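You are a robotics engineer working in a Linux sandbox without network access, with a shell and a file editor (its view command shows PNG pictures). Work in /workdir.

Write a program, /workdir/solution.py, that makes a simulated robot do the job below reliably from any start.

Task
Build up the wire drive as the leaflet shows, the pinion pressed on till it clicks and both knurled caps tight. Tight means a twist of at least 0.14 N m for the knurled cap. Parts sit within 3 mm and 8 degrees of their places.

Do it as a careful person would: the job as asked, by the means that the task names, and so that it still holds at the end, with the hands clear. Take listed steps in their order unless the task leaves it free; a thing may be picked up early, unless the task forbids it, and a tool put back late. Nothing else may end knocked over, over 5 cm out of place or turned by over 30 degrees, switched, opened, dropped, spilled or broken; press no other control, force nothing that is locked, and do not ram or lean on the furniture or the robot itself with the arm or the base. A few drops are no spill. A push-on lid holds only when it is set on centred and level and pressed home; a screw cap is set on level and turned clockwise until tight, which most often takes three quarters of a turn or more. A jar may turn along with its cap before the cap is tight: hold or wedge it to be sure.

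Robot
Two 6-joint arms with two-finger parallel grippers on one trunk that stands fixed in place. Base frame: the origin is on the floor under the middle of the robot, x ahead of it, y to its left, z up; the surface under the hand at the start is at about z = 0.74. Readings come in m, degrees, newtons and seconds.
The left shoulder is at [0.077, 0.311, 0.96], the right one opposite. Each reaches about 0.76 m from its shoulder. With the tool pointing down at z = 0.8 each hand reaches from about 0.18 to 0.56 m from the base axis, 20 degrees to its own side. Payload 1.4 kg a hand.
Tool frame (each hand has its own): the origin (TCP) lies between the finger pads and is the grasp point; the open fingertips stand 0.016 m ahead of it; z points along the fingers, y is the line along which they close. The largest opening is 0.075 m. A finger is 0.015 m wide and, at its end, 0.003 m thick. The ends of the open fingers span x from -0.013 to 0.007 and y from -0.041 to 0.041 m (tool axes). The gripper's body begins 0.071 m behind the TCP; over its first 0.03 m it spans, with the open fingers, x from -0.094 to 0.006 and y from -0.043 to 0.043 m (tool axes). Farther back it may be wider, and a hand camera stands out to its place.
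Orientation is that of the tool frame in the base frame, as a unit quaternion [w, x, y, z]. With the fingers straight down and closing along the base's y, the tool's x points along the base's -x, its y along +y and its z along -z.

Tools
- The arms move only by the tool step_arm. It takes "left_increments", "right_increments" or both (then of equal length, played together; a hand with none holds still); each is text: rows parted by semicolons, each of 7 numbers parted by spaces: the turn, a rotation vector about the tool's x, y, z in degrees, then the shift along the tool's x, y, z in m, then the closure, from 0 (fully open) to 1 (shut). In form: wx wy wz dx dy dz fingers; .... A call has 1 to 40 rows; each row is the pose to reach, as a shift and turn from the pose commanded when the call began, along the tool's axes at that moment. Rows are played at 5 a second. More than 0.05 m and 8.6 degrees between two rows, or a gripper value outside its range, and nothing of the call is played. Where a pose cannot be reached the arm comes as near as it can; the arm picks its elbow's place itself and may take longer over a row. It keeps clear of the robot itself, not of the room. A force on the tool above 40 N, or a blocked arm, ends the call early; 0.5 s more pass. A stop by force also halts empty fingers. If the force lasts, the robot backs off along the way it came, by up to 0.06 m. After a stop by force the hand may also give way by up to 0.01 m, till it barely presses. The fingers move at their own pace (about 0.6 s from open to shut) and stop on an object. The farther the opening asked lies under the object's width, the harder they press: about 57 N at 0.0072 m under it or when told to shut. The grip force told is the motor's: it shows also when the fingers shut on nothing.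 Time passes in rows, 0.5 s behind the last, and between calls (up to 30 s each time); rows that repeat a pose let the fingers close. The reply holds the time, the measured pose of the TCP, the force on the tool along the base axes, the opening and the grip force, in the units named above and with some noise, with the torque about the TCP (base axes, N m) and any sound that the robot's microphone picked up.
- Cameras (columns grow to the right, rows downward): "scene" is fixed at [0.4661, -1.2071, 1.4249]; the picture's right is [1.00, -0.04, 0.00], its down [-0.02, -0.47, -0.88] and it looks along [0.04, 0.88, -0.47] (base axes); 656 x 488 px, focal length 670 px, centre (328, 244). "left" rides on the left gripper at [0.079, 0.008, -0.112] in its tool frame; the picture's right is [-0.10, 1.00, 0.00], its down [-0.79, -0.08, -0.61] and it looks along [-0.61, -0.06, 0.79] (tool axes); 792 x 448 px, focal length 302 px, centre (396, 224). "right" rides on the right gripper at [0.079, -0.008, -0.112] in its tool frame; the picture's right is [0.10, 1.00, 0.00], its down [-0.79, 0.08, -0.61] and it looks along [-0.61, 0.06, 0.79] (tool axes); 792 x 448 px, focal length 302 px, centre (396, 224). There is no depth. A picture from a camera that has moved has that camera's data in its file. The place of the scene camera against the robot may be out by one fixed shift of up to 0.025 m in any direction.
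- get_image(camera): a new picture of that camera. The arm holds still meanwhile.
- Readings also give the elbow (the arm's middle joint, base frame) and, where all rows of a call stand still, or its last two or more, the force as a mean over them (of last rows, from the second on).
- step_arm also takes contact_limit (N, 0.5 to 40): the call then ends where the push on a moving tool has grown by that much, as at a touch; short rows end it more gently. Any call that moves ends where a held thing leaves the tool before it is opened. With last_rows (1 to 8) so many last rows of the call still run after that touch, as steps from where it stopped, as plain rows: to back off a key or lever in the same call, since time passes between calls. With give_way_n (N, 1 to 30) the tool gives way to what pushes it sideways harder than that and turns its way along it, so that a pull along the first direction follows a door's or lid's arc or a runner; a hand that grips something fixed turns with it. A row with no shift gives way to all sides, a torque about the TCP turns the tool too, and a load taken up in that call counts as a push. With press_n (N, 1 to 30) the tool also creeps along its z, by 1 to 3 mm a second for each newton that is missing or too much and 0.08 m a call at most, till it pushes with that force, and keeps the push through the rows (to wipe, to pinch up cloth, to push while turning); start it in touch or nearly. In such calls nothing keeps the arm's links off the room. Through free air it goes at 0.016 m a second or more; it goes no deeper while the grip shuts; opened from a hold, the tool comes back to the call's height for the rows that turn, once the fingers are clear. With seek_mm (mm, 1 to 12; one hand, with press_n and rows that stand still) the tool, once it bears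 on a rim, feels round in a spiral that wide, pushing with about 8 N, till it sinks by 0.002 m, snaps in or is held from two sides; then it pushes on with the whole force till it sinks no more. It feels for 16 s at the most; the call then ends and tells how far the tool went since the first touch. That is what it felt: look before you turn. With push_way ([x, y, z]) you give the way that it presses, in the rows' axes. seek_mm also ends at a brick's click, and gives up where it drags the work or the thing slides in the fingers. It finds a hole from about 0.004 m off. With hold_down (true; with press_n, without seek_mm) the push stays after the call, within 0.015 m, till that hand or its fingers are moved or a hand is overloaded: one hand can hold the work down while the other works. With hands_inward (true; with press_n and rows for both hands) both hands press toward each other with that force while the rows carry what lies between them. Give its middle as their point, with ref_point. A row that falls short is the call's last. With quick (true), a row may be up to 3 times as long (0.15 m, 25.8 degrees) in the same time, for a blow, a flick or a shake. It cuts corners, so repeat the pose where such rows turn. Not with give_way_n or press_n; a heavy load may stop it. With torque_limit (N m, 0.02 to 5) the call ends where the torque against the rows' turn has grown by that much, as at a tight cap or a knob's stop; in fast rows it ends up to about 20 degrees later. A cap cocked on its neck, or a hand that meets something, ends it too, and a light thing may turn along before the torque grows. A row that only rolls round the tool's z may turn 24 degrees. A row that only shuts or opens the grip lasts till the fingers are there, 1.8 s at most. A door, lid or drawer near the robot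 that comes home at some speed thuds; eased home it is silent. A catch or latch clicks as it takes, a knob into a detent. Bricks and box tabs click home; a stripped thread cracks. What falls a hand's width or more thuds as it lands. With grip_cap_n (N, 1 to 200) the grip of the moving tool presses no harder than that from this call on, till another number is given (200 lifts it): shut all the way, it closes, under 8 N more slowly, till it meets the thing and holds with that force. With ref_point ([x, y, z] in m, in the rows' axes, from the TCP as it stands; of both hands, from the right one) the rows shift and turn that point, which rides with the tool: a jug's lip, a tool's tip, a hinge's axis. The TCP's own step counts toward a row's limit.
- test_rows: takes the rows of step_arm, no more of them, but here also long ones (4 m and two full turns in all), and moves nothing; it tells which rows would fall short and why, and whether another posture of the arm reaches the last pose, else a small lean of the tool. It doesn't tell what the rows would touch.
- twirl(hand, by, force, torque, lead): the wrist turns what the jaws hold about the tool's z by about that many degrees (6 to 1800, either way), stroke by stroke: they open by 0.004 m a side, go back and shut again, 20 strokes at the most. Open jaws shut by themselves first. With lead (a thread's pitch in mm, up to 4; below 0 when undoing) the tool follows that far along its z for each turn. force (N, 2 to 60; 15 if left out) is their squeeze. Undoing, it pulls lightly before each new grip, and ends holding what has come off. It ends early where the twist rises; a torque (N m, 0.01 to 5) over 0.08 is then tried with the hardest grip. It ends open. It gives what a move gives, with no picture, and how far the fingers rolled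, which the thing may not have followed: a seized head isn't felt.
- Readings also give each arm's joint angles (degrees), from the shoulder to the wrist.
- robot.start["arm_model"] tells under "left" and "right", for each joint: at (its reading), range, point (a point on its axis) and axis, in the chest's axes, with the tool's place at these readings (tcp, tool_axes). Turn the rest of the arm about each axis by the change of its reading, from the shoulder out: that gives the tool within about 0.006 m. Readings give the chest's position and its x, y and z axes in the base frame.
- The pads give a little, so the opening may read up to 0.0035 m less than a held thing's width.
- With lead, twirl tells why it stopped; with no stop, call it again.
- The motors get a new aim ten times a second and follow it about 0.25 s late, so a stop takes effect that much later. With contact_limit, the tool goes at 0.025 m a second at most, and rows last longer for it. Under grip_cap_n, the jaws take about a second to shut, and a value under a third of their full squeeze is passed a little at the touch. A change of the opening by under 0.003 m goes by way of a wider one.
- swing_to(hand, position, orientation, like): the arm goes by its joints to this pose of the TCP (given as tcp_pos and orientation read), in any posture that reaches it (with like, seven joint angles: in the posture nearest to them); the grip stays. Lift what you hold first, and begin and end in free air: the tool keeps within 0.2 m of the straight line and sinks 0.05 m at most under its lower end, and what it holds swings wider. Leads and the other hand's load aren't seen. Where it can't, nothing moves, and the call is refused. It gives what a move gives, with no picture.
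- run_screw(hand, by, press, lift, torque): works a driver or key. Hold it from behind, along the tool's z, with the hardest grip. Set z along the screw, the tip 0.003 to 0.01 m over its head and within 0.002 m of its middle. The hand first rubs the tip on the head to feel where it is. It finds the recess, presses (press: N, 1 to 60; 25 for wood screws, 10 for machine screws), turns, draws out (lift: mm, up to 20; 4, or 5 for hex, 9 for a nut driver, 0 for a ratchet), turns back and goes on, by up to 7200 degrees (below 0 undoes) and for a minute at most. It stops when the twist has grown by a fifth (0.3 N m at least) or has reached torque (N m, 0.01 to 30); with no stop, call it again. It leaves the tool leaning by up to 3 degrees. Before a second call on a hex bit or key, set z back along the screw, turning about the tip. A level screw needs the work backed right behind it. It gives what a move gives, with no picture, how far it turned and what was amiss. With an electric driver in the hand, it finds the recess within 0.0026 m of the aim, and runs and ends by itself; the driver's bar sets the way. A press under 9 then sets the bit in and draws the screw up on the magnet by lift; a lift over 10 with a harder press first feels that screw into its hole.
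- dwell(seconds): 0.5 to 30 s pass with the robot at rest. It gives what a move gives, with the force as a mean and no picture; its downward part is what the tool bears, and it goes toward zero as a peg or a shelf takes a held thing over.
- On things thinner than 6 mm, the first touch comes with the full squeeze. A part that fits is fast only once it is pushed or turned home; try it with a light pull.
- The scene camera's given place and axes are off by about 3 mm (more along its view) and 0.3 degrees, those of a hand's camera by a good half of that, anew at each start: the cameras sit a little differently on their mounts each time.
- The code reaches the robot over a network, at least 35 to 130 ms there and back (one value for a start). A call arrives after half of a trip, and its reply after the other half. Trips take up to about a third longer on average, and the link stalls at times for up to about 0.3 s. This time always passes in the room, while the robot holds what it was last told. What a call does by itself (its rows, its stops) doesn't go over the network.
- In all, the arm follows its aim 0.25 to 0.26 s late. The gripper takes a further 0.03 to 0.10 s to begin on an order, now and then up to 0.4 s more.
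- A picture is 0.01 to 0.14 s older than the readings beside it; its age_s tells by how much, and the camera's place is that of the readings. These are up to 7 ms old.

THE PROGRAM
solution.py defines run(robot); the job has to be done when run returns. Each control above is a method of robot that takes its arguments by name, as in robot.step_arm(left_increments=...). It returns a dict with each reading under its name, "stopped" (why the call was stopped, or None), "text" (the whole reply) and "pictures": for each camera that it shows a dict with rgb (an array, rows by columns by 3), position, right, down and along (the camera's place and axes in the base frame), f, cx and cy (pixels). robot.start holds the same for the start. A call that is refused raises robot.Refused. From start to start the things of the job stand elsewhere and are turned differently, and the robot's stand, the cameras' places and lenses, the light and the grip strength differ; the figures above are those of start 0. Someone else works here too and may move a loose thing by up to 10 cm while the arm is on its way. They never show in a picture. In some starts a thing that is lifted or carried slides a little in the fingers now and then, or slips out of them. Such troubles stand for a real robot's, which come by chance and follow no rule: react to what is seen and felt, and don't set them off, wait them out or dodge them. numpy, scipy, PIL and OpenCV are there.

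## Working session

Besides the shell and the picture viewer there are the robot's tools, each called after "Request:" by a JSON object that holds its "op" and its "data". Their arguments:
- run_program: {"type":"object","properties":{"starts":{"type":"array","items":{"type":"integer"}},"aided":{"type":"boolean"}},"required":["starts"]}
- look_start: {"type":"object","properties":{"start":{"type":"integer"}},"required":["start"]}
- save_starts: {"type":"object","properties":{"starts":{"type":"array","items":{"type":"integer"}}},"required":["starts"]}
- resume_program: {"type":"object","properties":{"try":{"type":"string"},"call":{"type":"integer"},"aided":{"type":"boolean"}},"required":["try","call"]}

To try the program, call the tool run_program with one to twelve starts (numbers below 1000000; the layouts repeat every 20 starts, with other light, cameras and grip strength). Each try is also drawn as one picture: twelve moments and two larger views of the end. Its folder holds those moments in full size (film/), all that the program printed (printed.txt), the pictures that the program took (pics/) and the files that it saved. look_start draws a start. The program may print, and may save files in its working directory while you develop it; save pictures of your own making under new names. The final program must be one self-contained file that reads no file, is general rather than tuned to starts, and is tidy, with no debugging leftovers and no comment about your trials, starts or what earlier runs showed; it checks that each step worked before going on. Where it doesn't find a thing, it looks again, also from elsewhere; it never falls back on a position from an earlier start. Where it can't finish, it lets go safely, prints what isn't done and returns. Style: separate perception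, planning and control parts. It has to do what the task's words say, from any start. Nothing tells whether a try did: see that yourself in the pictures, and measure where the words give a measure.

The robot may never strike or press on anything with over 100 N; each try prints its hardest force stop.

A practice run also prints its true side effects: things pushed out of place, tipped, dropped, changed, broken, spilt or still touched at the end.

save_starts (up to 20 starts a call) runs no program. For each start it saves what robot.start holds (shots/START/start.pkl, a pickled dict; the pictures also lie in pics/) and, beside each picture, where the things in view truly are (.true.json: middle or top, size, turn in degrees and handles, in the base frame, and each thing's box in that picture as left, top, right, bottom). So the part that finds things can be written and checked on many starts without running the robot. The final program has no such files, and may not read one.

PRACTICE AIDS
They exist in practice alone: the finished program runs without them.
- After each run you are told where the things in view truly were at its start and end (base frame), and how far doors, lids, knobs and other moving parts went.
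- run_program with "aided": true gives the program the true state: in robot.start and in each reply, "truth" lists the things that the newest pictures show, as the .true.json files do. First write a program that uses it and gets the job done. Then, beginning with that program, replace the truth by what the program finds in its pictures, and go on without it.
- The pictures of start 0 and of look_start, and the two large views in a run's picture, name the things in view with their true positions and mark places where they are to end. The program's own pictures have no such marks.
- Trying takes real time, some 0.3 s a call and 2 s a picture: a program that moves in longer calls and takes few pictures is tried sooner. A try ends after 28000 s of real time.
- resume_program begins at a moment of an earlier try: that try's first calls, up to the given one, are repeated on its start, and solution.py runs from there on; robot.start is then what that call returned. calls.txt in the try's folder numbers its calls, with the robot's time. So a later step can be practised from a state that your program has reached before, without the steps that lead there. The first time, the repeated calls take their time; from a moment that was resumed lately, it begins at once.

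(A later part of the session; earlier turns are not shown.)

```bash
cd /workdir && cat src/h_hand.py src/i_look.py
```

```text
# ----------------------------------------------------------------------------
# Control: the arms with their grippers and cameras
# ----------------------------------------------------------------------------

class Trouble(Exception):
    """Something did not go as planned."""


class NoPath(Trouble):
    """The hand cannot get to a place."""


def camera_pose(picture):
    axes = np.transpose([picture["right"], picture["down"], picture["along"]])
    return pose(picture["position"], Rotation.from_matrix(axes).as_matrix())


class Hand:
    """`reading` and `command` are the tool's poses as the robot has them; `tool` is its true pose in
    the housing's frame, with the `correction` from the last picture. `held` is the pose of the
    `load` in the tool's frame."""

    ROW_TURN, MOST_ROWS = 7.5, 40

    def __init__(self, robot, side, calibration):
        self.robot, self.side, self.calibration = robot, side, calibration
        self.chain = calibration.chains[side]
        self.opening, self.load, self.hold, self.held, self.partner = FULL_OPENING, None, None, None, None
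        self.note(robot.start)
        self.command, self.is_anchored, self.correction = self.reading, False, np.eye(4)
        picture = robot.start["pictures"][side]
        self.stated_mount = self.mount = inverse(self.reading) @ camera_pose(picture)
        self.fingers_found = False
        self.find_fingers(picture)

    def note(self, reply):
        w, x, y, z = reply[self.side + "_orientation"]
        self.angles = np.radians(reply[self.side + "_joint angles"])[Chain.USED]
        self.note_pose(pose(reply[self.side + "_tcp_pos"], Rotation.from_quat([x, y, z, w]).as_matrix()))
        self.gap, self.force = reply[self.side + "_finger_gap"], np.array(reply[self.side + "_force"])
        self.torque = np.array(reply[self.side + "_wrist_torque"])
        self.stopped, self.text = reply["stopped"], reply["text"]

    def note_pose(self, reading):
        self.reading = reading
        self.angles = self.chain.solve([reading], self.angles)[0][0]

    @property
    def tool(self):
        return self.correction @ self.calibration.tools(self.side, self.angles)

    @property
    def load_frame(self):
        return self.tool @ self.held

    def has_load_at(self, frame):
        """Whether the load is seen at this place; the camera judges direction better than distance."""
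        offset, ray = (self.load_frame - frame)[:3, 3], unit((frame - self.tool @ self.mount)[:3, 3])
        return np.linalg.norm(np.cross(offset, ray)) < 0.9 * MM and abs(offset @ ray) < 3.2 * MM

    def burden(self):
        """What the hand holds, as a list of (shape, pose)."""
        return [(self.load.kind.shape, self.load_frame)] if self.load else []

    def cloud(self):
        carried_along = [apply(self.held, self.load.kind.shape.cloud)] if self.load else []
        return np.vstack([hand_cloud(max(self.gap, self.opening))] + carried_along)

    def find_fingers(self, picture):
        """Corrects the camera's place on the gripper by where the fingers show in its picture."""
        doubt = carried(spread(1.5, 0.05), inverse(self.stated_mount))
        fit = search_shape(View(picture, self.stated_mount), finger_pair(self.gap), [np.eye(4)], doubt)
        log('fingers %.2f' % fit.score, mmd(np.eye(4), fit.frame)) #D
        if fit.score > 0.7:
            self.mount, self.fingers_found = inverse(fit.frame) @ self.stated_mount, True

    def photograph(self):
        picture = self.robot.get_image(camera=self.side)["pictures"][self.side]
        self.note_pose(camera_pose(picture) @ inverse(self.stated_mount))
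        if not self.fingers_found and self.opening == FULL_OPENING:
            self.find_fingers(picture)
        return picture

    def view_of(self, picture, things=(), tool=None):
        """A picture of this hand's camera, with the hand and these (shape, pose) as its screens."""
        tool = self.tool if tool is None else tool
        screens = fingers_at(tool, self.gap) + [(PALM, tool)] + list(things)
        return View(picture, tool @ self.mount, [(shape, frame, 1.2 * MM) for shape, frame in screens])

    def send(self, control, path, **arguments):
        """Calls a control that leads the commanded pose along the path; tells whether it got to the end."""
        try:
            reply = control(**arguments)
        except self.robot.Refused as refusal:
            raise Trouble(f"the robot refused a move: {refusal}") from refusal
        self.note(reply)
        self.partner.note(reply)
        log('   ', self.side[0], 'rows' if 'hand' not in arguments else 'swing', len(path) - 1, {k: v for k, v in arguments.items() if np.ndim(v) == 0 and not isinstance(v, str)} or '', 'miss', mm(self.reading[:3, 3] - path[-1][:3, 3]), 'F', self.force, 'T', self.torque * 100, 'gap %.1f' % (self.gap * 1e3), extra(self)) #D
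        if not self.stopped:
            self.command = path[-1]
        elif "row's line" in self.stopped:
            passed = [blend(a, b, share) for a, b in zip(path, path[1:]) for share in np.linspace(0, 1, 9)]
            self.command = min(passed, key=lambda frame: np.dot(distance_between(frame, self.reading), (1, MM)))
        else:
            self.command, self.partner.is_anchored = self.reading, False
        if self.stopped or distance_between(self.command, self.reading)[0] > 8 * MM:
            self.is_anchored = False
        if self.load and not self.opening and (self.gap < self.hold.width / 3 or "left the tool" in self.text):
            self.load = None
            raise Trouble("the part slipped out of the fingers")
        return not self.stopped

    def play(self, readings, **options):
        """Sends the arm through these poses, one a row, and tells whether it got to the end."""
        closure = np.clip(1 - self.opening / FULL_OPENING, 0, 1)
        for first in range(0, len(readings), self.MOST_ROWS):
            path = [self.command] + readings[first:first + self.MOST_ROWS]
            steps = [step_between(self.command, reading) for reading in path[1:]]
            rows = ";".join(" ".join(f"{v:.5f}" for v in (*np.degrees(s[3:]), *s[:3], closure)) for s in steps)
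            if not self.send(self.robot.step_arm, path, **{self.side + "_increments": rows}, **options):
                return False
        return True

    def anchor(self):
        """Rows are steps from the commanded pose, which no reading tells and a stop leaves in doubt.
        This sets it anew; the hand must be in free air."""
        if not self.is_anchored and self.chain.room(self.angles) > 10:
            x, y, z, w = Rotation.from_matrix(self.command[:3, :3]).as_quat()
            like = np.zeros(7)
            like[Chain.USED] = np.degrees(self.angles)
            self.is_anchored = True
            self.send(self.robot.swing_to, [self.command] * 2, hand=self.side, position=self.command[:3, 3].tolist(),
                      orientation=[w, x, y, z], like=like.tolist())

    def follow(self, postures, pace=35 * MM):
        """Moves through free air along straight lines in joint space, easing in and out."""
        self.anchor()
        corners = np.vstack([self.angles, postures])
        fine = np.vstack([np.linspace(a, b, 20, endpoint=False) for a, b in zip(corners, corners[1:])] + [corners[-1]])
        tools = self.chain.tool(fine)
        moves = np.array([distance_between(a, b) for a, b in zip(tools, tools[1:])])
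        progress = np.r_[0, np.cumsum(np.maximum(moves[:, 0] / pace, moves[:, 1] / self.ROW_TURN))]
        lengths = np.r_[0.4, np.ones(int(np.ceil(progress[-1]))), 0.45, 0.15, 0.0]
        marks = np.cumsum(lengths) / lengths.sum() * progress[-1]
        rows = self.chain.tool(np.transpose([np.interp(marks, progress, joint) for joint in fine.T]))
        if not self.play(list(rows)):
            raise Trouble("the arm met something on its way")
        self.anchor()

    def line(self, *targets, pace=8 * MM, turn_pace=5.0, onward=False, **options):
        """Moves the tool along straight lines through these true poses. Going `onward`, the way that
        it came, it will trail its command much as it does now, and aims off for that."""
        lead = onward * 0.8 * (self.command - self.reading)[:3, 3]
        postures, reached = self.calibration.readings_for(self.side, inverse(self.correction) @ targets, self.angles)
        if not reached.all():
            raise Trouble("a pose is out of reach")
        corners, rows = [self.command] + [shifted(tool, lead) for tool in self.chain.tool(postures)], []
        for start, end in zip(corners, corners[1:]):
            count = 1 + int(np.max(np.divide(distance_between(start, end), (pace, turn_pace))))
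            rows += [blend(start, end, (k + 1) / count) for k in range(count)]
        return self.play(rows, **options)

    def reach(self, *targets, **options):
        """Like line, but makes up for ending a little off, and tells whether the tool got there."""
        self.line(*targets, **options)
        log('  at grip', mmd(targets[-1], self.tool)) #D
        for slack in (1.8 * MM, 3.3 * MM):
            if slack < distance_between(self.tool, targets[-1])[0] < 5.5 * MM:
                self.line(targets[-1], onward=True, contact_limit=10)
                log('  at grip', mmd(targets[-1], self.tool)) #D
        return distance_between(self.tool, targets[-1])[0] < slack

    def carry(self, *frames, **options):
        """Moves the load along straight lines through these poses."""
        return self.line(*(frame @ inverse(self.held) for frame in frames), **options)

    def relax(self):
        """Takes the strain out of the arm."""
        self.line(self.tool, pace=4 * MM)

    def set_opening(self, opening, **options):
        self.opening = opening
        self.play([self.command], **options)

    def grasp(self, width, force):
        """Shuts the fingers, and tells whether they hold something that wide; if not, opens them again."""
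        opening = self.opening
        self.set_opening(0.0, grip_cap_n=force)
        if abs(self.gap + 1.3 * MM - width) < 2.5 * MM:
            return True
        self.set_opening(opening)
        return False

    def heard(self, *sounds):
        return any(sound in line for line in self.text.splitlines() if line.startswith("heard") for sound in sounds)


class Rig:
    """Both hands. One works at a time, while the other waits out of its way."""

    PARKING = ((0.25, 0.46, 1.0), 20, 0)

    def __init__(self, robot):
        self.calibration = Calibration({side: Chain(robot.start, side) for side in ("right", "left")})
        self.hands = {side: Hand(robot, side, self.calibration) for side in self.calibration.chains}
        for hand, partner in itertools.permutations(self.hands.values()):
            hand.partner = partner
        self.scene, self.planner, self.active = Scene(), Planner(self.calibration), None

    def terrain(self, without=None):
        return Terrain(self.scene.things(without))

    def station(self, hand, position, yaw, tilt, midline=0.0):
        """A pose that is given in the base frame for the left hand, and mirrored for the right."""
        x, y, z = position
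        if hand.side == "right":
            y, yaw = midline - y, -yaw
        return inverse(self.calibration.housing) @ pose((x, y, z), tool_rotation(yaw, tilt))

    def travel(self, hand, goal):
        if self.active is not hand:
            self.park()
        self.active, hand.correction = hand, np.eye(4)
        postures = self.planner.route(hand.side, hand.angles, goal, hand.cloud(), self.terrain())
        if postures is None:
            raise NoPath("there is no free path")
        hand.follow(postures)

    def park(self):
        if self.active:
            self.travel(self.active, self.station(self.active, *self.PARKING))
        self.active = None


# ----------------------------------------------------------------------------
# Perception: looking with the hands' cameras, and keeping the scene up to date
# ----------------------------------------------------------------------------

class Surveyor:
    # Poses of the left hand in the base frame: position, yaw and tilt.
    LOOKOUTS = [((0.36, 0.10, 0.99), -15, 5), ((0.42, 0.01, 0.89), -35, 30), ((0.53, 0.13, 0.93), -70, 18),
                ((0.50, 0.24, 0.96), 0, 22), ((0.36, 0.29, 0.98), 0, 0), ((0.52, 0.33, 0.87), -25, 35),
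                ((0.575, 0.14, 0.85), -80, 40)]
    MIDLINE = -0.05

    def __init__(self, rig):
        self.rig, self.scene, self.calibration = rig, rig.scene, rig.calibration

    def observe(self, hand):
        """Takes a picture, and refines the calibration and the hand's pose by the housing in it."""
        picture, hand.correction = hand.photograph(), np.eye(4)
        landmark, others = self.scene.landmark()
        view = hand.view_of(picture, others + hand.burden())
        if self.calibration.sightings:
            fit = search_shape(view, landmark, [np.eye(4)], 4 * self.calibration.doubt(hand.side, hand.angles), 4)
        else:
            fit = find_housing(view)
        log('  housing %.2f %d' % (fit.score, fit.count), mmd(np.eye(4), fit.frame)) #D
        if fit.score > 0.55 and fit.count > 60:
            seen = inverse(hand.tool) @ fit.frame
            self.calibration.add(hand.side, hand.angles, seen, fit.covariance)
            hand.correction = inverse(hand.tool @ seen)
        keep(hand, picture, self.scene) #D
        return picture

    def look_round(self, hand):
        """Yields a picture from each lookout that the hand can get to."""
        hand.opening = FULL_OPENING
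        for lookout in self.LOOKOUTS:
            with contextlib.suppress(NoPath):
                self.rig.travel(hand, self.rig.station(hand, *lookout, self.MIDLINE))
                yield self.observe(hand)

    def survey(self):
        """Lets each hand look over its half of the bench."""
        for hand in self.rig.hands.values():
            pictures = [(picture, hand.angles) for picture in self.look_round(hand)]
            for picture, angles in pictures if self.calibration.sightings else ():
                self.take_stock(hand, picture, self.calibration.tools(hand.side, angles))
        if not self.calibration.sightings:
            raise Trouble("the housing was not found")
        for part in self.scene.loose: log('have', part.kind.name, '%.2f' % part.score, mm(part.frame[:3, 3]), round(yaw_of(part.frame)), truly(part.kind, part.frame)) #D

    def search(self, kind):
        """Looks from one place after another, till a loose part of this kind shows."""
        for hand in sorted(self.rig.hands.values(), key=lambda hand: hand is not self.rig.active):
            for picture in self.look_round(hand):
                self.take_stock(hand, picture)
                if self.scene.loose_of(kind):
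                    return
        raise Trouble("the part was not found")

    def take_stock(self, hand, picture, tool=None, area=WORK_AREA):
        """Enters the loose parts that a picture shows in the scene, and strikes out those that are gone."""
        palette = Palette(hand.view_of(picture, self.scene.fixtures(), tool))
        sightings = []
        for part in list(self.scene.loose):
            if hand.view_of(picture, self.scene.things(part), tool).shows_well(part.kind.shape, part.frame):
                sightings.append(sight_part(palette, part.kind, [part.frame]))
                if sightings[-1].score < 0.07:
                    log('  gone', part.kind.name, mm(part.frame[:3, 3]), '%.2f' % sightings[-1].score) #D
                    self.scene.loose.remove(part)
        for kind in filter(self.scene.unfitted, dict(STEPS)):
            for guesses in palette.guesses(kind, area, 4):
                if not any(sure.score > 0.55 and sure.meets(Part(kind, guesses[0])) for sure in sightings):
                    sightings.append(sight_part(palette, kind, guesses))
        for sighting in sorted(sightings, key=lambda sighting: -sighting.score):
            self.scene.admit(sighting)

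    def locate(self, hand, part, reach, look_around=False):
        """Measures a loose part's pose from close by; it is within `reach` mm and degrees of where it was."""
        picture = self.observe(hand)
        hand.correction = np.eye(4)
        if look_around:
            self.take_stock(hand, picture, area=part.middle[:2] + np.array([[-0.16], [0.16]]))
            if part not in self.scene.loose:
                raise Trouble("the part is no longer where it was")
        view = hand.view_of(picture, self.scene.things(part))
        prior = part.frame
        fit = search_shape(view, part.kind.shape, [prior], resting_doubt(prior, reach))
        log('  locate %.2f %d' % (fit.score, fit.count), mmd(prior, fit.frame), truly(part.kind, fit.frame)) #D
        if fit.score < 0.4:
            self.scene.loose.remove(part)
            raise Trouble("the part is no longer where it was")
        part.frame = slid_to(prior, fit.frame)
        hand.correction = part.frame @ inverse(fit.frame)

    def measure_load(self, hand, lifted=True):
        """Finds how the load sits in the fingers. Their closing may have pushed it; once lifted,
        it may have slid, or even turned."""
        view = hand.view_of(self.observe(hand), self.scene.things())
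        shape, prior = hand.load.kind.shape, hand.load_frame
        pinch = inverse(pose(PAD)) @ hand.held
        fit = fit_shape([view], shape, prior, carried(spread(0.6, (0.5, 0.7, 0.7)), pinch), blurs=(2, 1.2, 0.8))
        slips = [carried(spread((3, 0.7, 3), turns), pinch) for turns in (1, (1, 8, 3))]
        line = '  held %d %.2f %s' % (fit.count, fit.score, mmd(prior, fit.frame)) #D
        for doubt in slips if lifted else [resting_doubt(prior, 3)]:
            other = search_shape(view, shape, [prior], doubt)
            line += ' %.2f %s' % (other.score, mmd(prior, other.frame) + ' SLID' if other.beats(fit, 0.05) else '') #D
            fit = other if other.beats(fit, 0.05) else fit
        log(line, truly(hand.load.kind, fit.frame)) #D
        hand.held = inverse(hand.tool) @ fit.frame

    def inspect(self, hand, part, frame):
        """The fit of a part that should sit at this pose."""
        view, shape = hand.view_of(self.observe(hand), self.scene.things(part)), part.kind.shape
        near = fit_shape([view], shape, frame, spread(1, (0.7, 0.7, 3)))
        far = search_shape(view, shape, [frame], spread(4, 6))
        log('  inspect %.2f %.2f %d' % (near.score, far.score, near.count), mmd(frame, near.frame), mmd(frame, far.frame), truly(part.kind, frame)) #D
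        return far if far.beats(near, 0.15) else near
```

```bash
cd /workdir && cat src/j_work.py src/k_job.py devlog.py
```

```text
# ----------------------------------------------------------------------------
# Control: picking parts up, setting them down and fitting them
# ----------------------------------------------------------------------------

class Fitter:
    LOOK_DISTANCE = 45 * MM
    # Where to aim, in mm from a seat, at each try to get a part onto it.
    AIMS = ((0, 0), (0, 0), (-1.3, 0), (1.3, 0), (0, 1.3), (0, -1.3), (-2.5, 0), (2.5, 0))
    # The squeezes in N to run a cap down, to tighten it and to carry a part.
    LIGHT_GRIP, FIRM_GRIP, FULL_GRIP = 18, 40, 200
    # The twists in N m, with the joints' friction, that end a stroke and that a tight cap must stand.
    STROKE_TWIST, TIGHT_TWIST = 0.22, 0.34

    def __init__(self, rig, surveyor):
        self.rig, self.surveyor, self.scene, self.planner = rig, surveyor, rig.scene, rig.planner

    def approach(self, part, move):
        """Brings the hand to where it sees the part closely, and looks."""
        hand, tool = self.rig.hands[move.side], move.source @ move.grip.tool
        hand.opening = self.planner.opening(tool, move.grip.hold, self.rig.terrain(part))
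        self.rig.travel(hand, backed_off(tool, self.LOOK_DISTANCE))
        self.surveyor.locate(hand, part, 5, look_around=True)
        source = part.kind.spun_like(part.frame, move.source)
        if np.isinf(self.planner.costs(move.side, source[None], [move.grip], part.rise, self.rig.terrain(part))):
            raise Trouble("the grip does not suit the part as it lies")

    def pick(self, part, move):
        hand, hold = self.rig.hands[move.side], move.grip.hold

        def source():
            return part.kind.spun_like(part.frame, move.source)

        hand.opening = self.planner.opening(source() @ move.grip.tool, hold, self.rig.terrain(part))
        hand.line(backed_off(source() @ move.grip.tool, 22 * MM))
        self.surveyor.locate(hand, part, 2)
        target = source() @ move.grip.tool
        if not (hand.reach(backed_off(target, 14 * MM), target, pace=4 * MM, onward=True, contact_limit=15)
                and hand.grasp(hold.width, self.FULL_GRIP)):
            self.withdraw(hand)
            raise Trouble("the fingers missed the part")
        self.scene.loose.remove(part)
        part.frame = source()
        hand.load, hand.hold, hand.held = part, hold, inverse(hand.tool) @ part.frame
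        hand.held[1, 3] = inverse(move.grip.tool)[1, 3]
        self.surveyor.measure_load(hand, lifted=False)
        lifted = raised(hand.tool, part.rise)
        if not hand.line(lifted, pace=5 * MM, contact_limit=25) and distance_between(hand.tool, lifted)[0] > 9 * MM:
            self.scene.loose.append(self.release(hand))
            raise Trouble("the part does not come free")

    def draw_out(self, part):
        """Slides a part along the bench with the shut fingers, to where it may be gripped."""
        hook = self.planner.hook(part, self.rig.terrain(part))
        if not hook:
            self.scene.loose.remove(part)
            raise Trouble("no grip suits the part")
        side, tool, pull = hook
        log('HOOK', part.kind.name, side, mm(part.frame[:3, 3]), mm(pull), clock()) #D
        hand = self.rig.hands[side]
        hand.opening = 1 * MM
        self.rig.travel(hand, shifted(raised(tool, 25 * MM), pull / 2))
        self.surveyor.observe(hand)
        hand.line(raised(tool, 12 * MM), pace=4 * MM)
        self.surveyor.observe(hand)
        pressed = raised(tool, -6 * MM)
        hand.line(pressed, shifted(pressed, pull), pace=2.5 * MM, contact_limit=20)
        part.frame = shifted(part.frame, (hand.tool - tool)[:3, 3] * (0.85, 0.85, 0))
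        part.score = min(part.score, 0.25)
        hand.line(raised(hand.tool, 25 * MM), pace=4 * MM)

    def withdraw(self, hand):
        hand.line(backed_off(hand.tool, 8 * MM), backed_off(hand.tool, 32 * MM), pace=6 * MM)

    def release(self, hand):
        """Lets go of the load and draws back. Returns the part, with the pose it was left in."""
        hand.relax()
        part, hand.load = hand.load, None
        part.frame = hand.tool @ hand.held
        hand.set_opening(self.planner.opening(hand.tool, hand.hold, self.rig.terrain()))
        self.withdraw(hand)
        return part

    def put_down(self, hand, frame):
        """Sets the load down on the bench, or a guide in its holder."""
        if hand.load.kind.rest:
            self.lower(hand, frame)
        else:
            self.rig.travel(hand, raised(frame, HOVER) @ inverse(hand.held))
            self.surveyor.measure_load(hand)
            hand.correction = np.eye(4)
            hand.carry(raised(frame, 5 * MM), raised(frame, -3 * MM), pace=3 * MM, contact_limit=12)
        part = self.release(hand)
        part.frame = slid_to(frame, part.frame)
        self.scene.loose.append(part)

    def align(self, hand, aim):
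        """Brings the load to just over its pin or slot."""
        entry = hand.load.kind.entry
        for _ in range(2):
            hand.carry(raised(aim, entry + 9 * MM), raised(aim, entry + 4.5 * MM), pace=3 * MM)
            self.surveyor.measure_load(hand)
            if lean_of(hand.load_frame) < 2:
                break
        for height in (4, 3.3, 2.6):
            log('  aligned', mmd(aim, hand.load_frame)) #D
            if np.linalg.norm((hand.load_frame - aim)[:2, 3]) < 0.8 * MM:
                break
            hand.carry(raised(aim, entry + height * MM), onward=True)

    def lower(self, hand, seat):
        """Gets the load down its pin or into its slot, trying around the place if it lands on a rim.
        A pinion or a cap is only set on."""
        kind = hand.load.kind
        self.rig.travel(hand, raised(seat, kind.entry + HOVER) @ inverse(hand.held))
        self.surveyor.measure_load(hand)
        for offset in self.AIMS:
            aim = shifted(seat, np.r_[offset, 0] * MM)
            self.align(hand, aim)
            hand.carry(raised(aim, kind.entry - (4 if kind is CAP else 5.5) * MM), pace=2 * MM, onward=True, contact_limit=14)
            self.surveyor.measure_load(hand)
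            log('  entered', mmd(seat, hand.load_frame)) #D
            if kind is CAP:
                if hand.has_load_at(raised(seat, THREAD_LENGTH)):
                    return
            elif (hand.load_frame - seat)[2, 3] < kind.entry - 2.5 * MM:
                if kind is PINION:
                    return
                hand.carry(raised(seat, -2 * MM), pace=3 * MM, contact_limit=15)
                log('  down', mmd(seat, hand.load_frame)) #D
                if (hand.load_frame - seat)[2, 3] < 3.5 * MM:
                    return
            hand.line(raised(hand.tool, 6 * MM), pace=3 * MM)
        raise Trouble("the part does not go onto its seat")

    def press_home(self, hand, seat):
        """Presses harder step by step till the load clicks."""
        for depth in (2, 5, 8, 11, 14):
            hand.carry(raised(seat, -depth * MM), pace=2 * MM, contact_limit=30)
            if hand.heard("snap", "click"):
                return
        raise Trouble("the pinion did not click home")

    def fit(self, hand, seat):
        kind = hand.load.kind
        self.lower(hand, seat @ level_pose((0, 0, 0), 3 * kind.swing))
        if kind is PINION:
            self.press_home(hand, seat)
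        if kind.swing:
            hand.carry(raised(seat, 0.5 * MM) @ level_pose((0, 0, 0), -kind.swing), turn_pace=1.5)
        part = self.release(hand)
        part.frame = raised(seat, THREAD_LENGTH * (kind is CAP))
        if kind is not PINION:
            self.confirm(hand, part)
        self.scene.fitted.append(part)

    def confirm(self, hand, part, sink=0.0):
        """Looks, and if need be looks again from farther back, whether a part sits where it should or
        up to `sink` lower; returns its pose. If it does not, it counts as loose again."""
        for again in (False, True):
            if again:
                with contextlib.suppress(NoPath):
                    self.rig.travel(hand, backed_off(hand.tool, 25 * MM))
            fit = self.surveyor.inspect(hand, part, part.frame)
            length, angle = distance_between(raised(part.frame, np.clip((fit.frame - part.frame)[2, 3], -sink, 0)), fit.frame)
            if fit.score > 0.4 and length < 2.5 * MM and angle < 5:
                return fit.frame
        if fit.score > 0.4:
            part.frame = fit.frame
            self.scene.loose.append(part)
        raise Trouble("the part does not sit right")

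    def tighten(self, cap, seat):
        """Screws a cap down, stroke by stroke, till it stands a firm twist."""
        stroke = self.planner.stroke(seat, self.rig.terrain(cap))
        if not stroke:
            raise Trouble("no grip suits the cap")
        side, start, sweep = stroke
        log('STROKE', side, sweep, clock()) #D
        hand, width = self.rig.hands[side], CAP.holds[0].width
        hand.opening = width + STROKE_PLAY
        self.rig.travel(hand, backed_off(raised(start, THREAD_LENGTH), 25 * MM))
        self.scene.fitted.remove(cap)
        cap.frame = raised(seat, THREAD_LENGTH)
        height = np.clip((self.confirm(hand, cap, THREAD_LENGTH) - seat)[2, 3], 0, THREAD_LENGTH)
        cap.frame = raised(seat, height)
        self.scene.fitted.append(cap)

        def arc(angle):
            now = -yaw_of(hand.tool @ inverse(start))
            angles = np.linspace(now, angle, 2 + int(abs(angle - now) / 6))[1:]
            return [turned_about(raised(start, height - 0.5 * MM), seat[:3, 3], turn_z(-a)) for a in angles]

        def stands_twist():
            for angle in range(18, min(sweep, 70), 6):
                hand.line(*arc(angle), turn_pace=3)
                if hand.torque[2] > self.TIGHT_TWIST:
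                    return True
            return False

        resists = is_tight = False
        for count in range(int(1.3 * 360 * THREAD_LENGTH / THREAD_PITCH / sweep) + 3):
            hand.anchor()
            back = arc(0)
            if not (hand.reach(*back, back[-1], back[-1], pace=4 * MM, turn_pace=7, **{} if count else {"contact_limit": 15})
                    and hand.grasp(width, self.FIRM_GRIP if resists else self.LIGHT_GRIP)):
                break
            if resists:
                is_tight, resists = stands_twist(), False
            else:
                resists = not hand.line(*arc(sweep), turn_pace=7, torque_limit=self.STROKE_TWIST)
                height = max(0.0, height - THREAD_PITCH * sweep / 360)
            hand.set_opening(width + STROKE_PLAY)
            if is_tight:
                break
        self.withdraw(hand)
        cap.frame = raised(seat, height)
        if not is_tight or distance_between(seat, self.surveyor.inspect(hand, cap, cap.frame).frame)[0] > 2.5 * MM:
            raise Trouble("the cap is not tight")


# ----------------------------------------------------------------------------
# The job: survey the bench, then fetch and fit each part in the leaflet's order
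# ----------------------------------------------------------------------------

class Job:
    MOST_ATTEMPTS = 10
    RELAY_COST = 15

    def __init__(self, robot):
        self.rig = Rig(robot)
        self.scene, self.planner = self.rig.scene, self.rig.planner
        self.surveyor = Surveyor(self.rig)
        self.fitter = Fitter(self.rig, self.surveyor)

    def plan(self, kind, seat):
        """A part, and the cheapest move that brings it to the seat or else to a handier place, if any does."""
        plans = [(np.inf, max(self.scene.loose_of(kind), key=lambda part: part.score), None)]
        for part in self.scene.loose_of(kind):
            terrain = self.rig.terrain(part)
            takings = self.planner.ends(kind, part.frame, part.rise, terrain)
            settings = self.planner.ends(kind, seat, kind.entry + HOVER, terrain)
            move = self.planner.direct(takings, settings)
            if move:
                plans.append((move.cost, part, move))
            if not kind.rest and (not move or move.cost > 2 * self.RELAY_COST):
                move = self.planner.relay(kind, takings, settings, terrain)
                if move:
                    plans.append((move.cost + self.RELAY_COST, part, move))
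        return min(plans, key=lambda plan: plan[0])[1:]

    def install(self, kind, seat):
        """Fetches a part and fits it, by way of a place on the bench if need be."""
        for _ in range(4):
            if not self.scene.loose_of(kind):
                self.surveyor.search(kind)
            part, move = self.plan(kind, seat)
            if not move:
                self.fitter.draw_out(part)
                continue
            hand = self.rig.hands[move.side]
            log('STEP', kind.name, move.side, 'hold', kind.holds.index(move.grip.hold), move.grip.yaw, move.grip.tilt, 'yaws', round(yaw_of(move.source)), round(yaw_of(move.target)), 'from', mm(move.source[:3, 3]), 'to', mm(move.target[:3, 3]), 'cost', round(move.cost), clock()) #D
            self.fitter.approach(part, move)
            self.fitter.pick(part, move)
            if np.allclose(move.target[:3, 3], seat[:3, 3]):
                return self.fitter.fit(hand, move.target)
            self.fitter.put_down(hand, move.target)
        raise Trouble("the part cannot be brought to its seat")

    def fitted_at(self, seat):
        return next((part for part in self.scene.fitted if distance_between(part.frame, seat)[0] < 7 * MM), None)

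    def complete(self, kind, seat):
        """Does one step of the leaflet, or what is left of it."""
        if not self.fitted_at(seat):
            self.install(kind, seat)
        if kind is CAP:
            self.fitter.tighten(self.fitted_at(seat), seat)

    def free_hand(self):
        """After a trouble: puts back what the hand still holds, or lets go and draws back."""
        hand = self.rig.active
        if hand and hand.load:
            hand.line(raised(hand.tool, 30 * MM), pace=5 * MM, contact_limit=25)
            self.fitter.put_down(hand, hand.load.frame)
        elif hand and not hand.opening:
            hand.set_opening(hand.gap + 8 * MM)
            self.fitter.withdraw(hand)

    def persist(self, action, *arguments):
        """Tries an action till it works; raises the last trouble if it never does."""
        for left in reversed(range(self.MOST_ATTEMPTS)):
            try:
                self.free_hand()
                return action(*arguments)
            except Trouble as trouble:
                log('TROUBLE', trouble, clock()) #D
                if 'not found' in str(trouble): raise #D
                if not left:
                    raise

    def work(self):
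        """Does the job, and returns a line on each thing that is not done."""
        steps, undone = list(STEPS), []
        try:
            self.persist(self.surveyor.survey)
            while steps:
                kind, position = steps[0]
                self.persist(self.complete, kind, pose(np.array(position) * MM))
                steps.pop(0)
        except Trouble as trouble:
            undone.append(f"to fit: {', '.join(kind.name for kind, _ in steps)} ({trouble})")
        try:
            self.persist(self.rig.park)
        except Trouble as trouble:
            undone.append(f"to clear the hands ({trouble})")
        return undone


def run(robot):
    for line in Job(robot).work():
        print("Not done:", line)
import pickle,os,time,copy
_n=[0];_t0=time.process_time();_now=[0];_calls=[0]
np.set_printoptions(precision=1,suppress=True,linewidth=200)
def log(*a):
    with open('log.txt','a') as f: print(*a,file=f)
def clock(): return 'call %d t=%.0f cpu=%.0f'%(_calls[0],_now[0],time.process_time()-_t0)
def mm(v): return np.round(np.asarray(v)*1e3,1)
def mmd(a,b):
    if a is None:return ''
    s=np.r_[b[:3,3]-a[:3,3],turn_vector(b@inverse(a))];return '[%.1f %.1f %.1f|%.1f %.1f %.1f]'%(*s[:3]*1e3,*np.degrees(s[3:]))
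def extra(h):
    t=' ## '.join(l for l in h.text.split('\n') if "joints allow" not in l and not l.startswith(('time_s','left_','right_','chest','truth','stops so far')))
    return t.replace('the force on the tool changed by as much as was asked','LIMIT').replace('; the commanded pose now lies on the row\'s line, as far along as the tool got','')[:300]
_rig=[None];_ri=Rig.__init__
def _init(s,r): _rig[0]=s;_ri(s,r)
Rig.__init__=_init
def keep(hand,picture,scene):
    _n[0]+=1;log('  pic',_n[0],clock())
    st=dict(calibration=hand.calibration,loose=[(p.kind.name,p.frame,p.score) for p in scene.loose],fitted=[(p.kind.name,p.frame) for p in scene.fitted],holders={k.name:f for k,f in scene.holders.items()})
    pic={**picture,'rgb':cv2.imencode('.png',np.asarray(picture['rgb']))[1]}
    pickle.dump(dict(picture=pic,side=hand.side,tool=hand.tool,mount=hand.mount,gap=hand.gap,angles=hand.angles,held=hand.held,load=hand.load and hand.load.kind.name,truth=_truth[0],call=_calls[0],
      hands={s:{k:getattr(h,k) for k in ('command','is_anchored','mount','stated_mount','opening','fingers_found')} for s,h in _rig[0].hands.items()},correction=hand.correction,opening=hand.opening,hold=hand.load and hand.load.kind.holds.index(hand.hold),cal={k:v for k,v in hand.calibration.__dict__.items() if k!='chains'},
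      **{k:v for k,v in st.items() if k!='calibration'}),open('k%03d.pkl'%_n[0],'wb'))
class Spy:
    def __init__(s,r):
        s.r=r;s.start=r.start;s.Refused=r.Refused;_truth[0]=r.start.get('truth');pickle.dump(dict(r.start),open('start.pkl','wb'))
    def __getattr__(s,n):
        def call(**k):
            out=getattr(s.r,n)(**k);_calls[0]+=1;_now[0]=out.get('time_s',_now[0])
            if out.get('truth') is not None and n=='get_image': _truth[0]=out['truth']
            return out
        return call
_truth=[None];_run=run
def run(robot):
    try: return _run(Spy(robot))
    except BaseException:
        import traceback;log(traceback.format_exc());print(traceback.format_exc()[-400:])
    finally: log('END',clock())
def truly(kind,frame):
    """true offset of the nearest part of this kind from the frame"""
    best=''
    key={'drive gear':'gear','inlet pressure arm':'inlet','outlet pressure arm':'outlet'}.get(kind.name,kind.name);d0=1
    half={PINION:10.3,GEAR:11,ROLL:6,CAP:8.3,BLUE_GUIDE:8.7,BRASS_GUIDE:8.7,INLET_ARM:16.3,OUTLET_ARM:16.3,TENSIONER:11}[kind]*MM
    for t in _truth[0] or ():
        if key in t['name']:
            yaw=0 if kind.is_round else wrap(t['yaw']+90)
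            off={INLET_ARM:(0.0122,-0.0292,0),OUTLET_ARM:(0.0122,0.0292,0),TENSIONER:(-0.0445,0,0)}.get(kind,(0,0,0))
            p=np.array(t['centre'])+turn_z(yaw)@off-(0.52,-0.05,0.808+half)-frame[:3,3]
            if np.linalg.norm(p[:2])<d0: d0=np.linalg.norm(p[:2]);best='TRUE %s yaw %.0f tilt %s'%(mm(p),wrap(t['yaw']+90),t.get('tilt'))
    return best
```

```bash
cd /workdir && cat exp_drop.py drops.py dv.py kv.py dev.py build.py ed.py
```

```text
import random
def truths(kind):
    key={'drive gear':'gear','inlet pressure arm':'inlet','outlet pressure arm':'outlet'}.get(kind.name,kind.name)
    return [t for t in _truth[0] or () if key in t['name']]
def _run(robot):
    job=Job(robot);job.surveyor.survey();rig=job.rig;rnd=random.Random(int(abs(robot.start['left_tcp_pos'][0])*1e6)+len(str(robot.start['truth'])))
    for kind,position in STEPS:
      try:
        seat=pose(np.array(position)*MM)
        if not job.scene.loose_of(kind): continue
        part,move=job.plan(kind,seat)
        if not move: job.scene.fitted.append(part);job.scene.loose.remove(part);continue
        hand=rig.hands[move.side]
        job.fitter.approach(part,move);job.fitter.pick(part,move)
        src=hand.load_frame[:3,3]
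        play=hand.play;k=rnd.randint(5,10)
        def cut(readings,**o):
            hand.play=play
            n=min(k,len(readings)-3);closure=[1]*n+[np.clip(1-(hand.hold.width+8*MM)/FULL_OPENING,0,1)]*3
            path=[hand.command]+readings[:n+3]
            steps=[step_between(hand.command,r) for r in path[1:]]
            rows=";".join(" ".join(f"{v:.5f}" for v in (*np.degrees(s[3:]),*s[:3],c)) for s,c in zip(steps,closure))
            hand.load=None;hand.opening=hand.hold.width+8*MM
            log('DROPAT',kind.name,'row',n,'of',len(readings),mm(apply(inverse(rig.calibration.housing),path[n+1][:3,3])))
            return hand.send(robot.step_arm,path,**{hand.side+'_increments':rows})
        hand.play=cut
        rig.travel(hand,raised(move.target,kind.entry+HOVER)@inverse(hand.held))
        hand.opening=FULL_OPENING
        here=hand.tool
        for lookout in (None,0,1,2):
            if lookout is None: hand.line(raised(hand.tool,25*MM))
            else:
                ts=truths(kind)
                at=min((np.array(t['centre'])-(0.52,-0.05,0.808) for t in ts),key=lambda p:np.linalg.norm((p-here[:3,3])[:2])) if ts else here[:3,3]*(1,1,0)+(0,0,BENCH)
                cands=[]
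                for tries in range(60):
                    R=tool_rotation(rnd.uniform(-70,70),rnd.uniform(-10,25));cam=R@hand.mount[:3,:3]
                    ray=cam@unit((0,rnd.uniform(-0.45,-0.1),1));P=at-ray*(0.17,0.24,0.3)[lookout]-R@hand.mount[:3,3]
                    T=pose(P,R)
                    if rig.planner.postures(hand.side,[T])[1][0]>5 and rig.terrain().clearance(T[None],hand.cloud())[0]>0.012 and P[2]>at[2]+0.05: break
                else: continue
                try: rig.travel(hand,T)
                except Trouble: continue
            job.surveyor.observe(hand)
        ts=truths(kind)
        if ts:
            t=min(ts,key=lambda t:np.linalg.norm((np.array(t['centre'])-(0.52,-0.05,0.808)-here[:3,3])[:2]))
            at=np.array(t['centre'])-(0.52,-0.05,0.808)
            log('LANDED',kind.name,'from',mm(src),'at',mm(at),'yaw',t['yaw'],'tilt',t.get('tilt'),t['foot_top_z'],t['size'],'pic',_n[0])
            r=kind.shape.size/MM*0.6
            dummy=Kind('junk',Shape().mass((-r,r),(-r,r),(-10,15)).done(),{},[],0);job.scene.fitted.append(Part(dummy,pose(at)))
        else: log('LANDED',kind.name,'unseen')
      except Trouble as t:
        log('TROUBLE',t)
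        try: job.free_hand()
        except Trouble: pass
from kv import *
import re
def drops(pat='035_*'):
    out=[]
    for f in sorted(glob.glob(f'/workdir/runs/{pat}/log.txt')):
        run=f.split('/')[-2];L=open(f).read().split('\n');prev=[];n=0
        for i,l in enumerate(L):
            if l.startswith('  pic'): n=int(l.split()[1])
            if l.startswith('DROPAT'): first=n+1;pre=n
            if l.startswith('LANDED') and 'unseen' not in l:
                name=l[7:l.index(' from')];kind=KN[name];key={'drive gear':'gear'}.get(name,name)
                src=np.array([float(x) for x in re.findall(r'-?\d+\.?\d*',l.split('from')[1])[:3]])*MM
                before=[np.array(t['centre']) for m in range(max(1,pre-30),pre+1) for t in kload(run,m)['truth'] or () if key in t['name']] if False else None
                ts=[t for m in range(first,n+1) for t in kload(run,m)['truth'] or () if key in t['name']]
                d=kload(run,n);old=[f[:3,3] for nm,f,_ in d['loose'] if nm==name]+[p for k,p in prev if k==name]
                ts=[t for t in ts if all(np.linalg.norm((np.array(t['centre'])-(0.52,-0.05,0.808)-o)[:2])>(0.06 if name=='tensioner' and False else 0.006) for o in old)]
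                if name=='tensioner':
                    olds=[apply(f,[0.0445,0,0]) for nm,f,_ in d['loose'] if nm==name]
                    ts=[t for t in ts if all(np.linalg.norm((np.array(t['centre'])-(0.52,-0.05,0.808)-o)[:2])>0.008 for o in olds)]
                if not ts: continue
                t=ts[-1];at=np.array(t['centre'])-(0.52,-0.05,0.808)
                out.append(dict(run=run,name=name,at=at,tilt=t['tilt'],yaw=t['yaw'],pics=list(range(first,n+1)),others=[p for k,p in prev]));prev.append((name,at))
    return out
if __name__=='__main__':
    KN['junk']=CAP
    D=drops();pickle.dump(D,open('drops.pkl','wb'))
    for i,d in enumerate(D): print(i,d['run'],d['name'],mm(d['at']),d['tilt'],d['pics'])
from kv import *
D=pickle.load(open('drops.pkl','rb'));ims=[];sc=3
for a in sys.argv[1:]:
    i,k=(a.split(':')+[1])[:2];e=D[int(i)];d=kload(e['run'],e['pics'][min(int(k),len(e['pics'])-1)]);v=kview(d)
    im=draw(v,[],sc);c=v.project(e['at']);cx,cy=int((792-c[0])*sc),int((448-c[1])*sc)
    im=np.pad(im,((200,200),(200,200),(0,0)));cx=np.clip(cx,0,792*sc);cy=np.clip(cy,0,448*sc);im=im[cy+40:cy+360,cx:cx+400].copy()
    ims.append(label(im,f"{i} {e['name']} {e['tilt']}"))
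sheet(ims,4,'/workdir/v/a.png')
"""kv.py run n n n ... [-o overlay] [-f full] [-c x,y,z crop at point] : contact sheet of kept pictures"""
from dev2 import *
import _all
_all.log=lambda *a:None;_all.mm=lambda v:np.round(np.asarray(v)*1e3,1);_all.mmd=lambda a,b:'';_all.keep=lambda *a:None;_all.truly=lambda *a:'';_all.clock=lambda:''
mm=_all.mm
def mmd(a,b):
    s=np.r_[b[:3,3]-a[:3,3],turn_vector(b@inverse(a))];return '[%.1f %.1f %.1f|%.1f %.1f %.1f]'%(*s[:3]*1e3,*np.degrees(s[3:]))
KN={k.name:k for k,_ in STEPS}
def kload(run,n):
    d=pickle.load(open(glob.glob(f'/workdir/runs/{run}')[0]+f'/k{int(n):03d}.pkl','rb'))
    d['picture']['rgb']=cv2.imdecode(d['picture']['rgb'],cv2.IMREAD_COLOR);return d
def kscene(d):
    S=Scene();S.loose=[Part(KN[n],f,s) for n,f,s in d['loose']];S.fitted=[Part(KN[n],f) for n,f in d['fitted']];S.holders={KN[n]:f for n,f in d['holders'].items()};return S
def kview(d,things=()):
    T=d['tool'];return View(d['picture'],T@d['mount'],[(s,f,1.2*MM) for s,f in fingers_at(T,d['gap'])+[(PALM,T)]+list(things)])
if __name__=='__main__':
    a=sys.argv[1:];over='-o' in a;full='-f' in a;at=[np.array(eval(x[2:]))*MM for x in a if x.startswith('-c')];sc=([int(x[2:]) for x in a if x.startswith('-s')]+[3])[0]
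    a=[x for x in a if x[0]!='-'];ims=[];run=None
    for x in a:
        if '_' in x: run=x;continue
        d=kload(run,x);v=kview(d)
        items=[]
        if over:
            items=[t for t in kscene(d).things() if t[0] is not HOLDER]
            if d['load']: items.append((KN[d['load']].shape,d['tool']@d['held']))
        if full: im=draw(v,items,1)
        else:
            im=draw(v,items,sc);c=v.project(at[0] if at else apply(d['tool'],[0,0,0.018]));cx,cy=int((792-c[0])*sc),int((448-c[1])*sc)
            im=np.pad(im,((240,240),(320,320),(0,0)));cx=np.clip(cx,0,792*sc);cy=np.clip(cy,0,448*sc);im=im[cy+30:cy+450,cx+40:cx+600].copy()
        ims.append(label(im,f'{run} {x}'))
    sheet(ims,min(2 if full else 3,len(ims)),'/workdir/v/a.png')
import glob,pickle,sys,os,time
def load(upto='z'):
    src=''.join(open(f).read() for f in sorted(glob.glob('/workdir/src/*.py')) if os.path.basename(f)[0]<=upto)
    open('/workdir/_all.py','w').write(src)
load(os.environ.get('UPTO','z'))
from _all import *
def campose(p):
    return pose(p['position'],Rotation.from_matrix(np.array([p['right'],p['down'],p['along']]).T).as_matrix())
def tcp(r,h):
    q=r[h+'_orientation'];return pose(r[h+'_tcp_pos'],Rotation.from_quat([*q[1:],q[0]]).as_matrix())
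def draw(view,items,sc=2,crop=None,size=None):
    im=cv2.resize(view.rgb[:,:,::-1],None,fx=sc,fy=sc,interpolation=cv2.INTER_CUBIC)
    allp=[]
    for sh,fr in items:
        pr=EdgeProbe(view,sh,fr)
        if len(pr.points)<1: continue
        pr.search(4);m,w=pr.match(fr,1.5);w=w/np.maximum(pr.weight,1e-6)
        for u,ww in zip(pr.pixels,w):
            cv2.circle(im,tuple(np.round(((u+.5)*sc-.5)*8).astype(int)),7,(0,255,0) if ww>0.5 else (0,255,255) if ww>0.2 else (0,0,255),-1,cv2.LINE_AA,3)
        allp.append(pr.pixels)
    if crop is not None and allp:
        P=(allp[0] if crop=='first' else np.vstack(allp))*sc;c=(P.min(0)+P.max(0))/2;h=(P.max(0)-P.min(0))/2+8*sc
        h=np.array(size)*max(h/np.array(size))
        M=np.array([[-2*h[0]/size[0],0,c[0]+h[0]],[0,-2*h[1]/size[1],c[1]+h[1]]])
        return cv2.warpAffine(im,M,size,flags=cv2.INTER_LINEAR|cv2.WARP_INVERSE_MAP)
    return im[::-1,::-1].copy()
def sheet(ims,cols,out):
    ims=list(ims)
    while len(ims)%cols: ims.append(np.zeros_like(ims[0]))
    cv2.imwrite(out,np.vstack([np.hstack(ims[i:i+cols]) for i in range(0,len(ims),cols)]))
def label(im,t):
    cv2.putText(im,t,(3,14),0,0.5,(0,0,0),3);cv2.putText(im,t,(3,14),0,0.5,(255,255,255),1);return im
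def refine(build,P,obs,fixed=(),rounds=6,sig=2.0,blurs=(2,1.5,1,1,0.8,0.8,0.8,0.8),key=lambda o:()):
    """obs: list of [view,frame,prior,cov]"""
    keys=[k for k in P if k not in fixed];P=dict(P);P0=dict(P)
    for it in range(rounds):
        B_={}
        for kk in set(map(key,obs)):
          sh=build(P,*kk);alts=[]
          for k in keys:
            for e in (0.002,-0.002,0.0003):
                a=build({**P,k:P[k]+e},*kk)
                if len(a.points)==len(sh.points):break
            else: print('bad',k);a=sh
            alts.append((a,e))
          B_[kk]=sh,alts
        H=np.eye(len(keys))/sig**2;g=np.array([P0[k]-P[k] for k in keys])/sig**2;sc=[]
        for o in obs:
            sh,alts=B_[key(o)]
            f=fit_shape([o[0]],sh,o[2],o[3],o[1],(1.5,blurs[it]));o[1]=f.frame;sc.append(f.score)
            pr=EdgeProbe(o[0],sh,o[1])
            if len(pr.points)<10:continue
            pr.search(9);m,w=pr.match(o[1],blurs[it]);J=pr.jacobian(o[1]);eye=apply(inverse(o[1]),o[0].camera[:3,3])
            B=np.array([np.sum((a.edges(eye)[0][pr.index]-pr.points)*J[:,:3],1)/e for a,e in alts]).T
            B[np.abs(B)>50]=0
            A=(J.T*w)@J+np.linalg.inv(o[3]);C=(J.T*w)@B
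            H+=(B.T*w)@B-C.T@np.linalg.solve(A,C);g+=(B.T*w)@m-C.T@np.linalg.solve(A,(J.T*w)@m+np.linalg.inv(o[3])@step_between(o[1],o[2]))
        d=np.linalg.solve(H,g)
        for k,x in zip(keys,d):P[k]+=x
    print('score',np.round(np.mean(sc),3),np.round(np.min(sc),3))
    return {k:round(float(v),2) for k,v in P.items()}
import glob,sys
src=''.join(open(f).read() for f in sorted(glob.glob('/workdir/src/*.py')))
if 'final' in sys.argv: src=''.join(l for l in src.splitlines(True) if not l.rstrip().endswith('#D'))
else:
    src+='\n'+open('/workdir/devlog.py').read()
    for a in sys.argv[1:]: src+='\n'+open(a).read()
compile(src,'s','exec');open('/workdir/solution.py','w').write(src)
def sub(f,a,b,n=1):
    s=open(f).read();assert s.count(a)>=1,(f,a);open(f,'w').write(s.replace(a,b) if n==0 else s.replace(a,b,n))
def between(f,a,b,new):
    s=open(f).read();i=s.index(a);j=s.index(b,i) if b else len(s);open(f,'w').write(s[:i]+new+s[j:])
```

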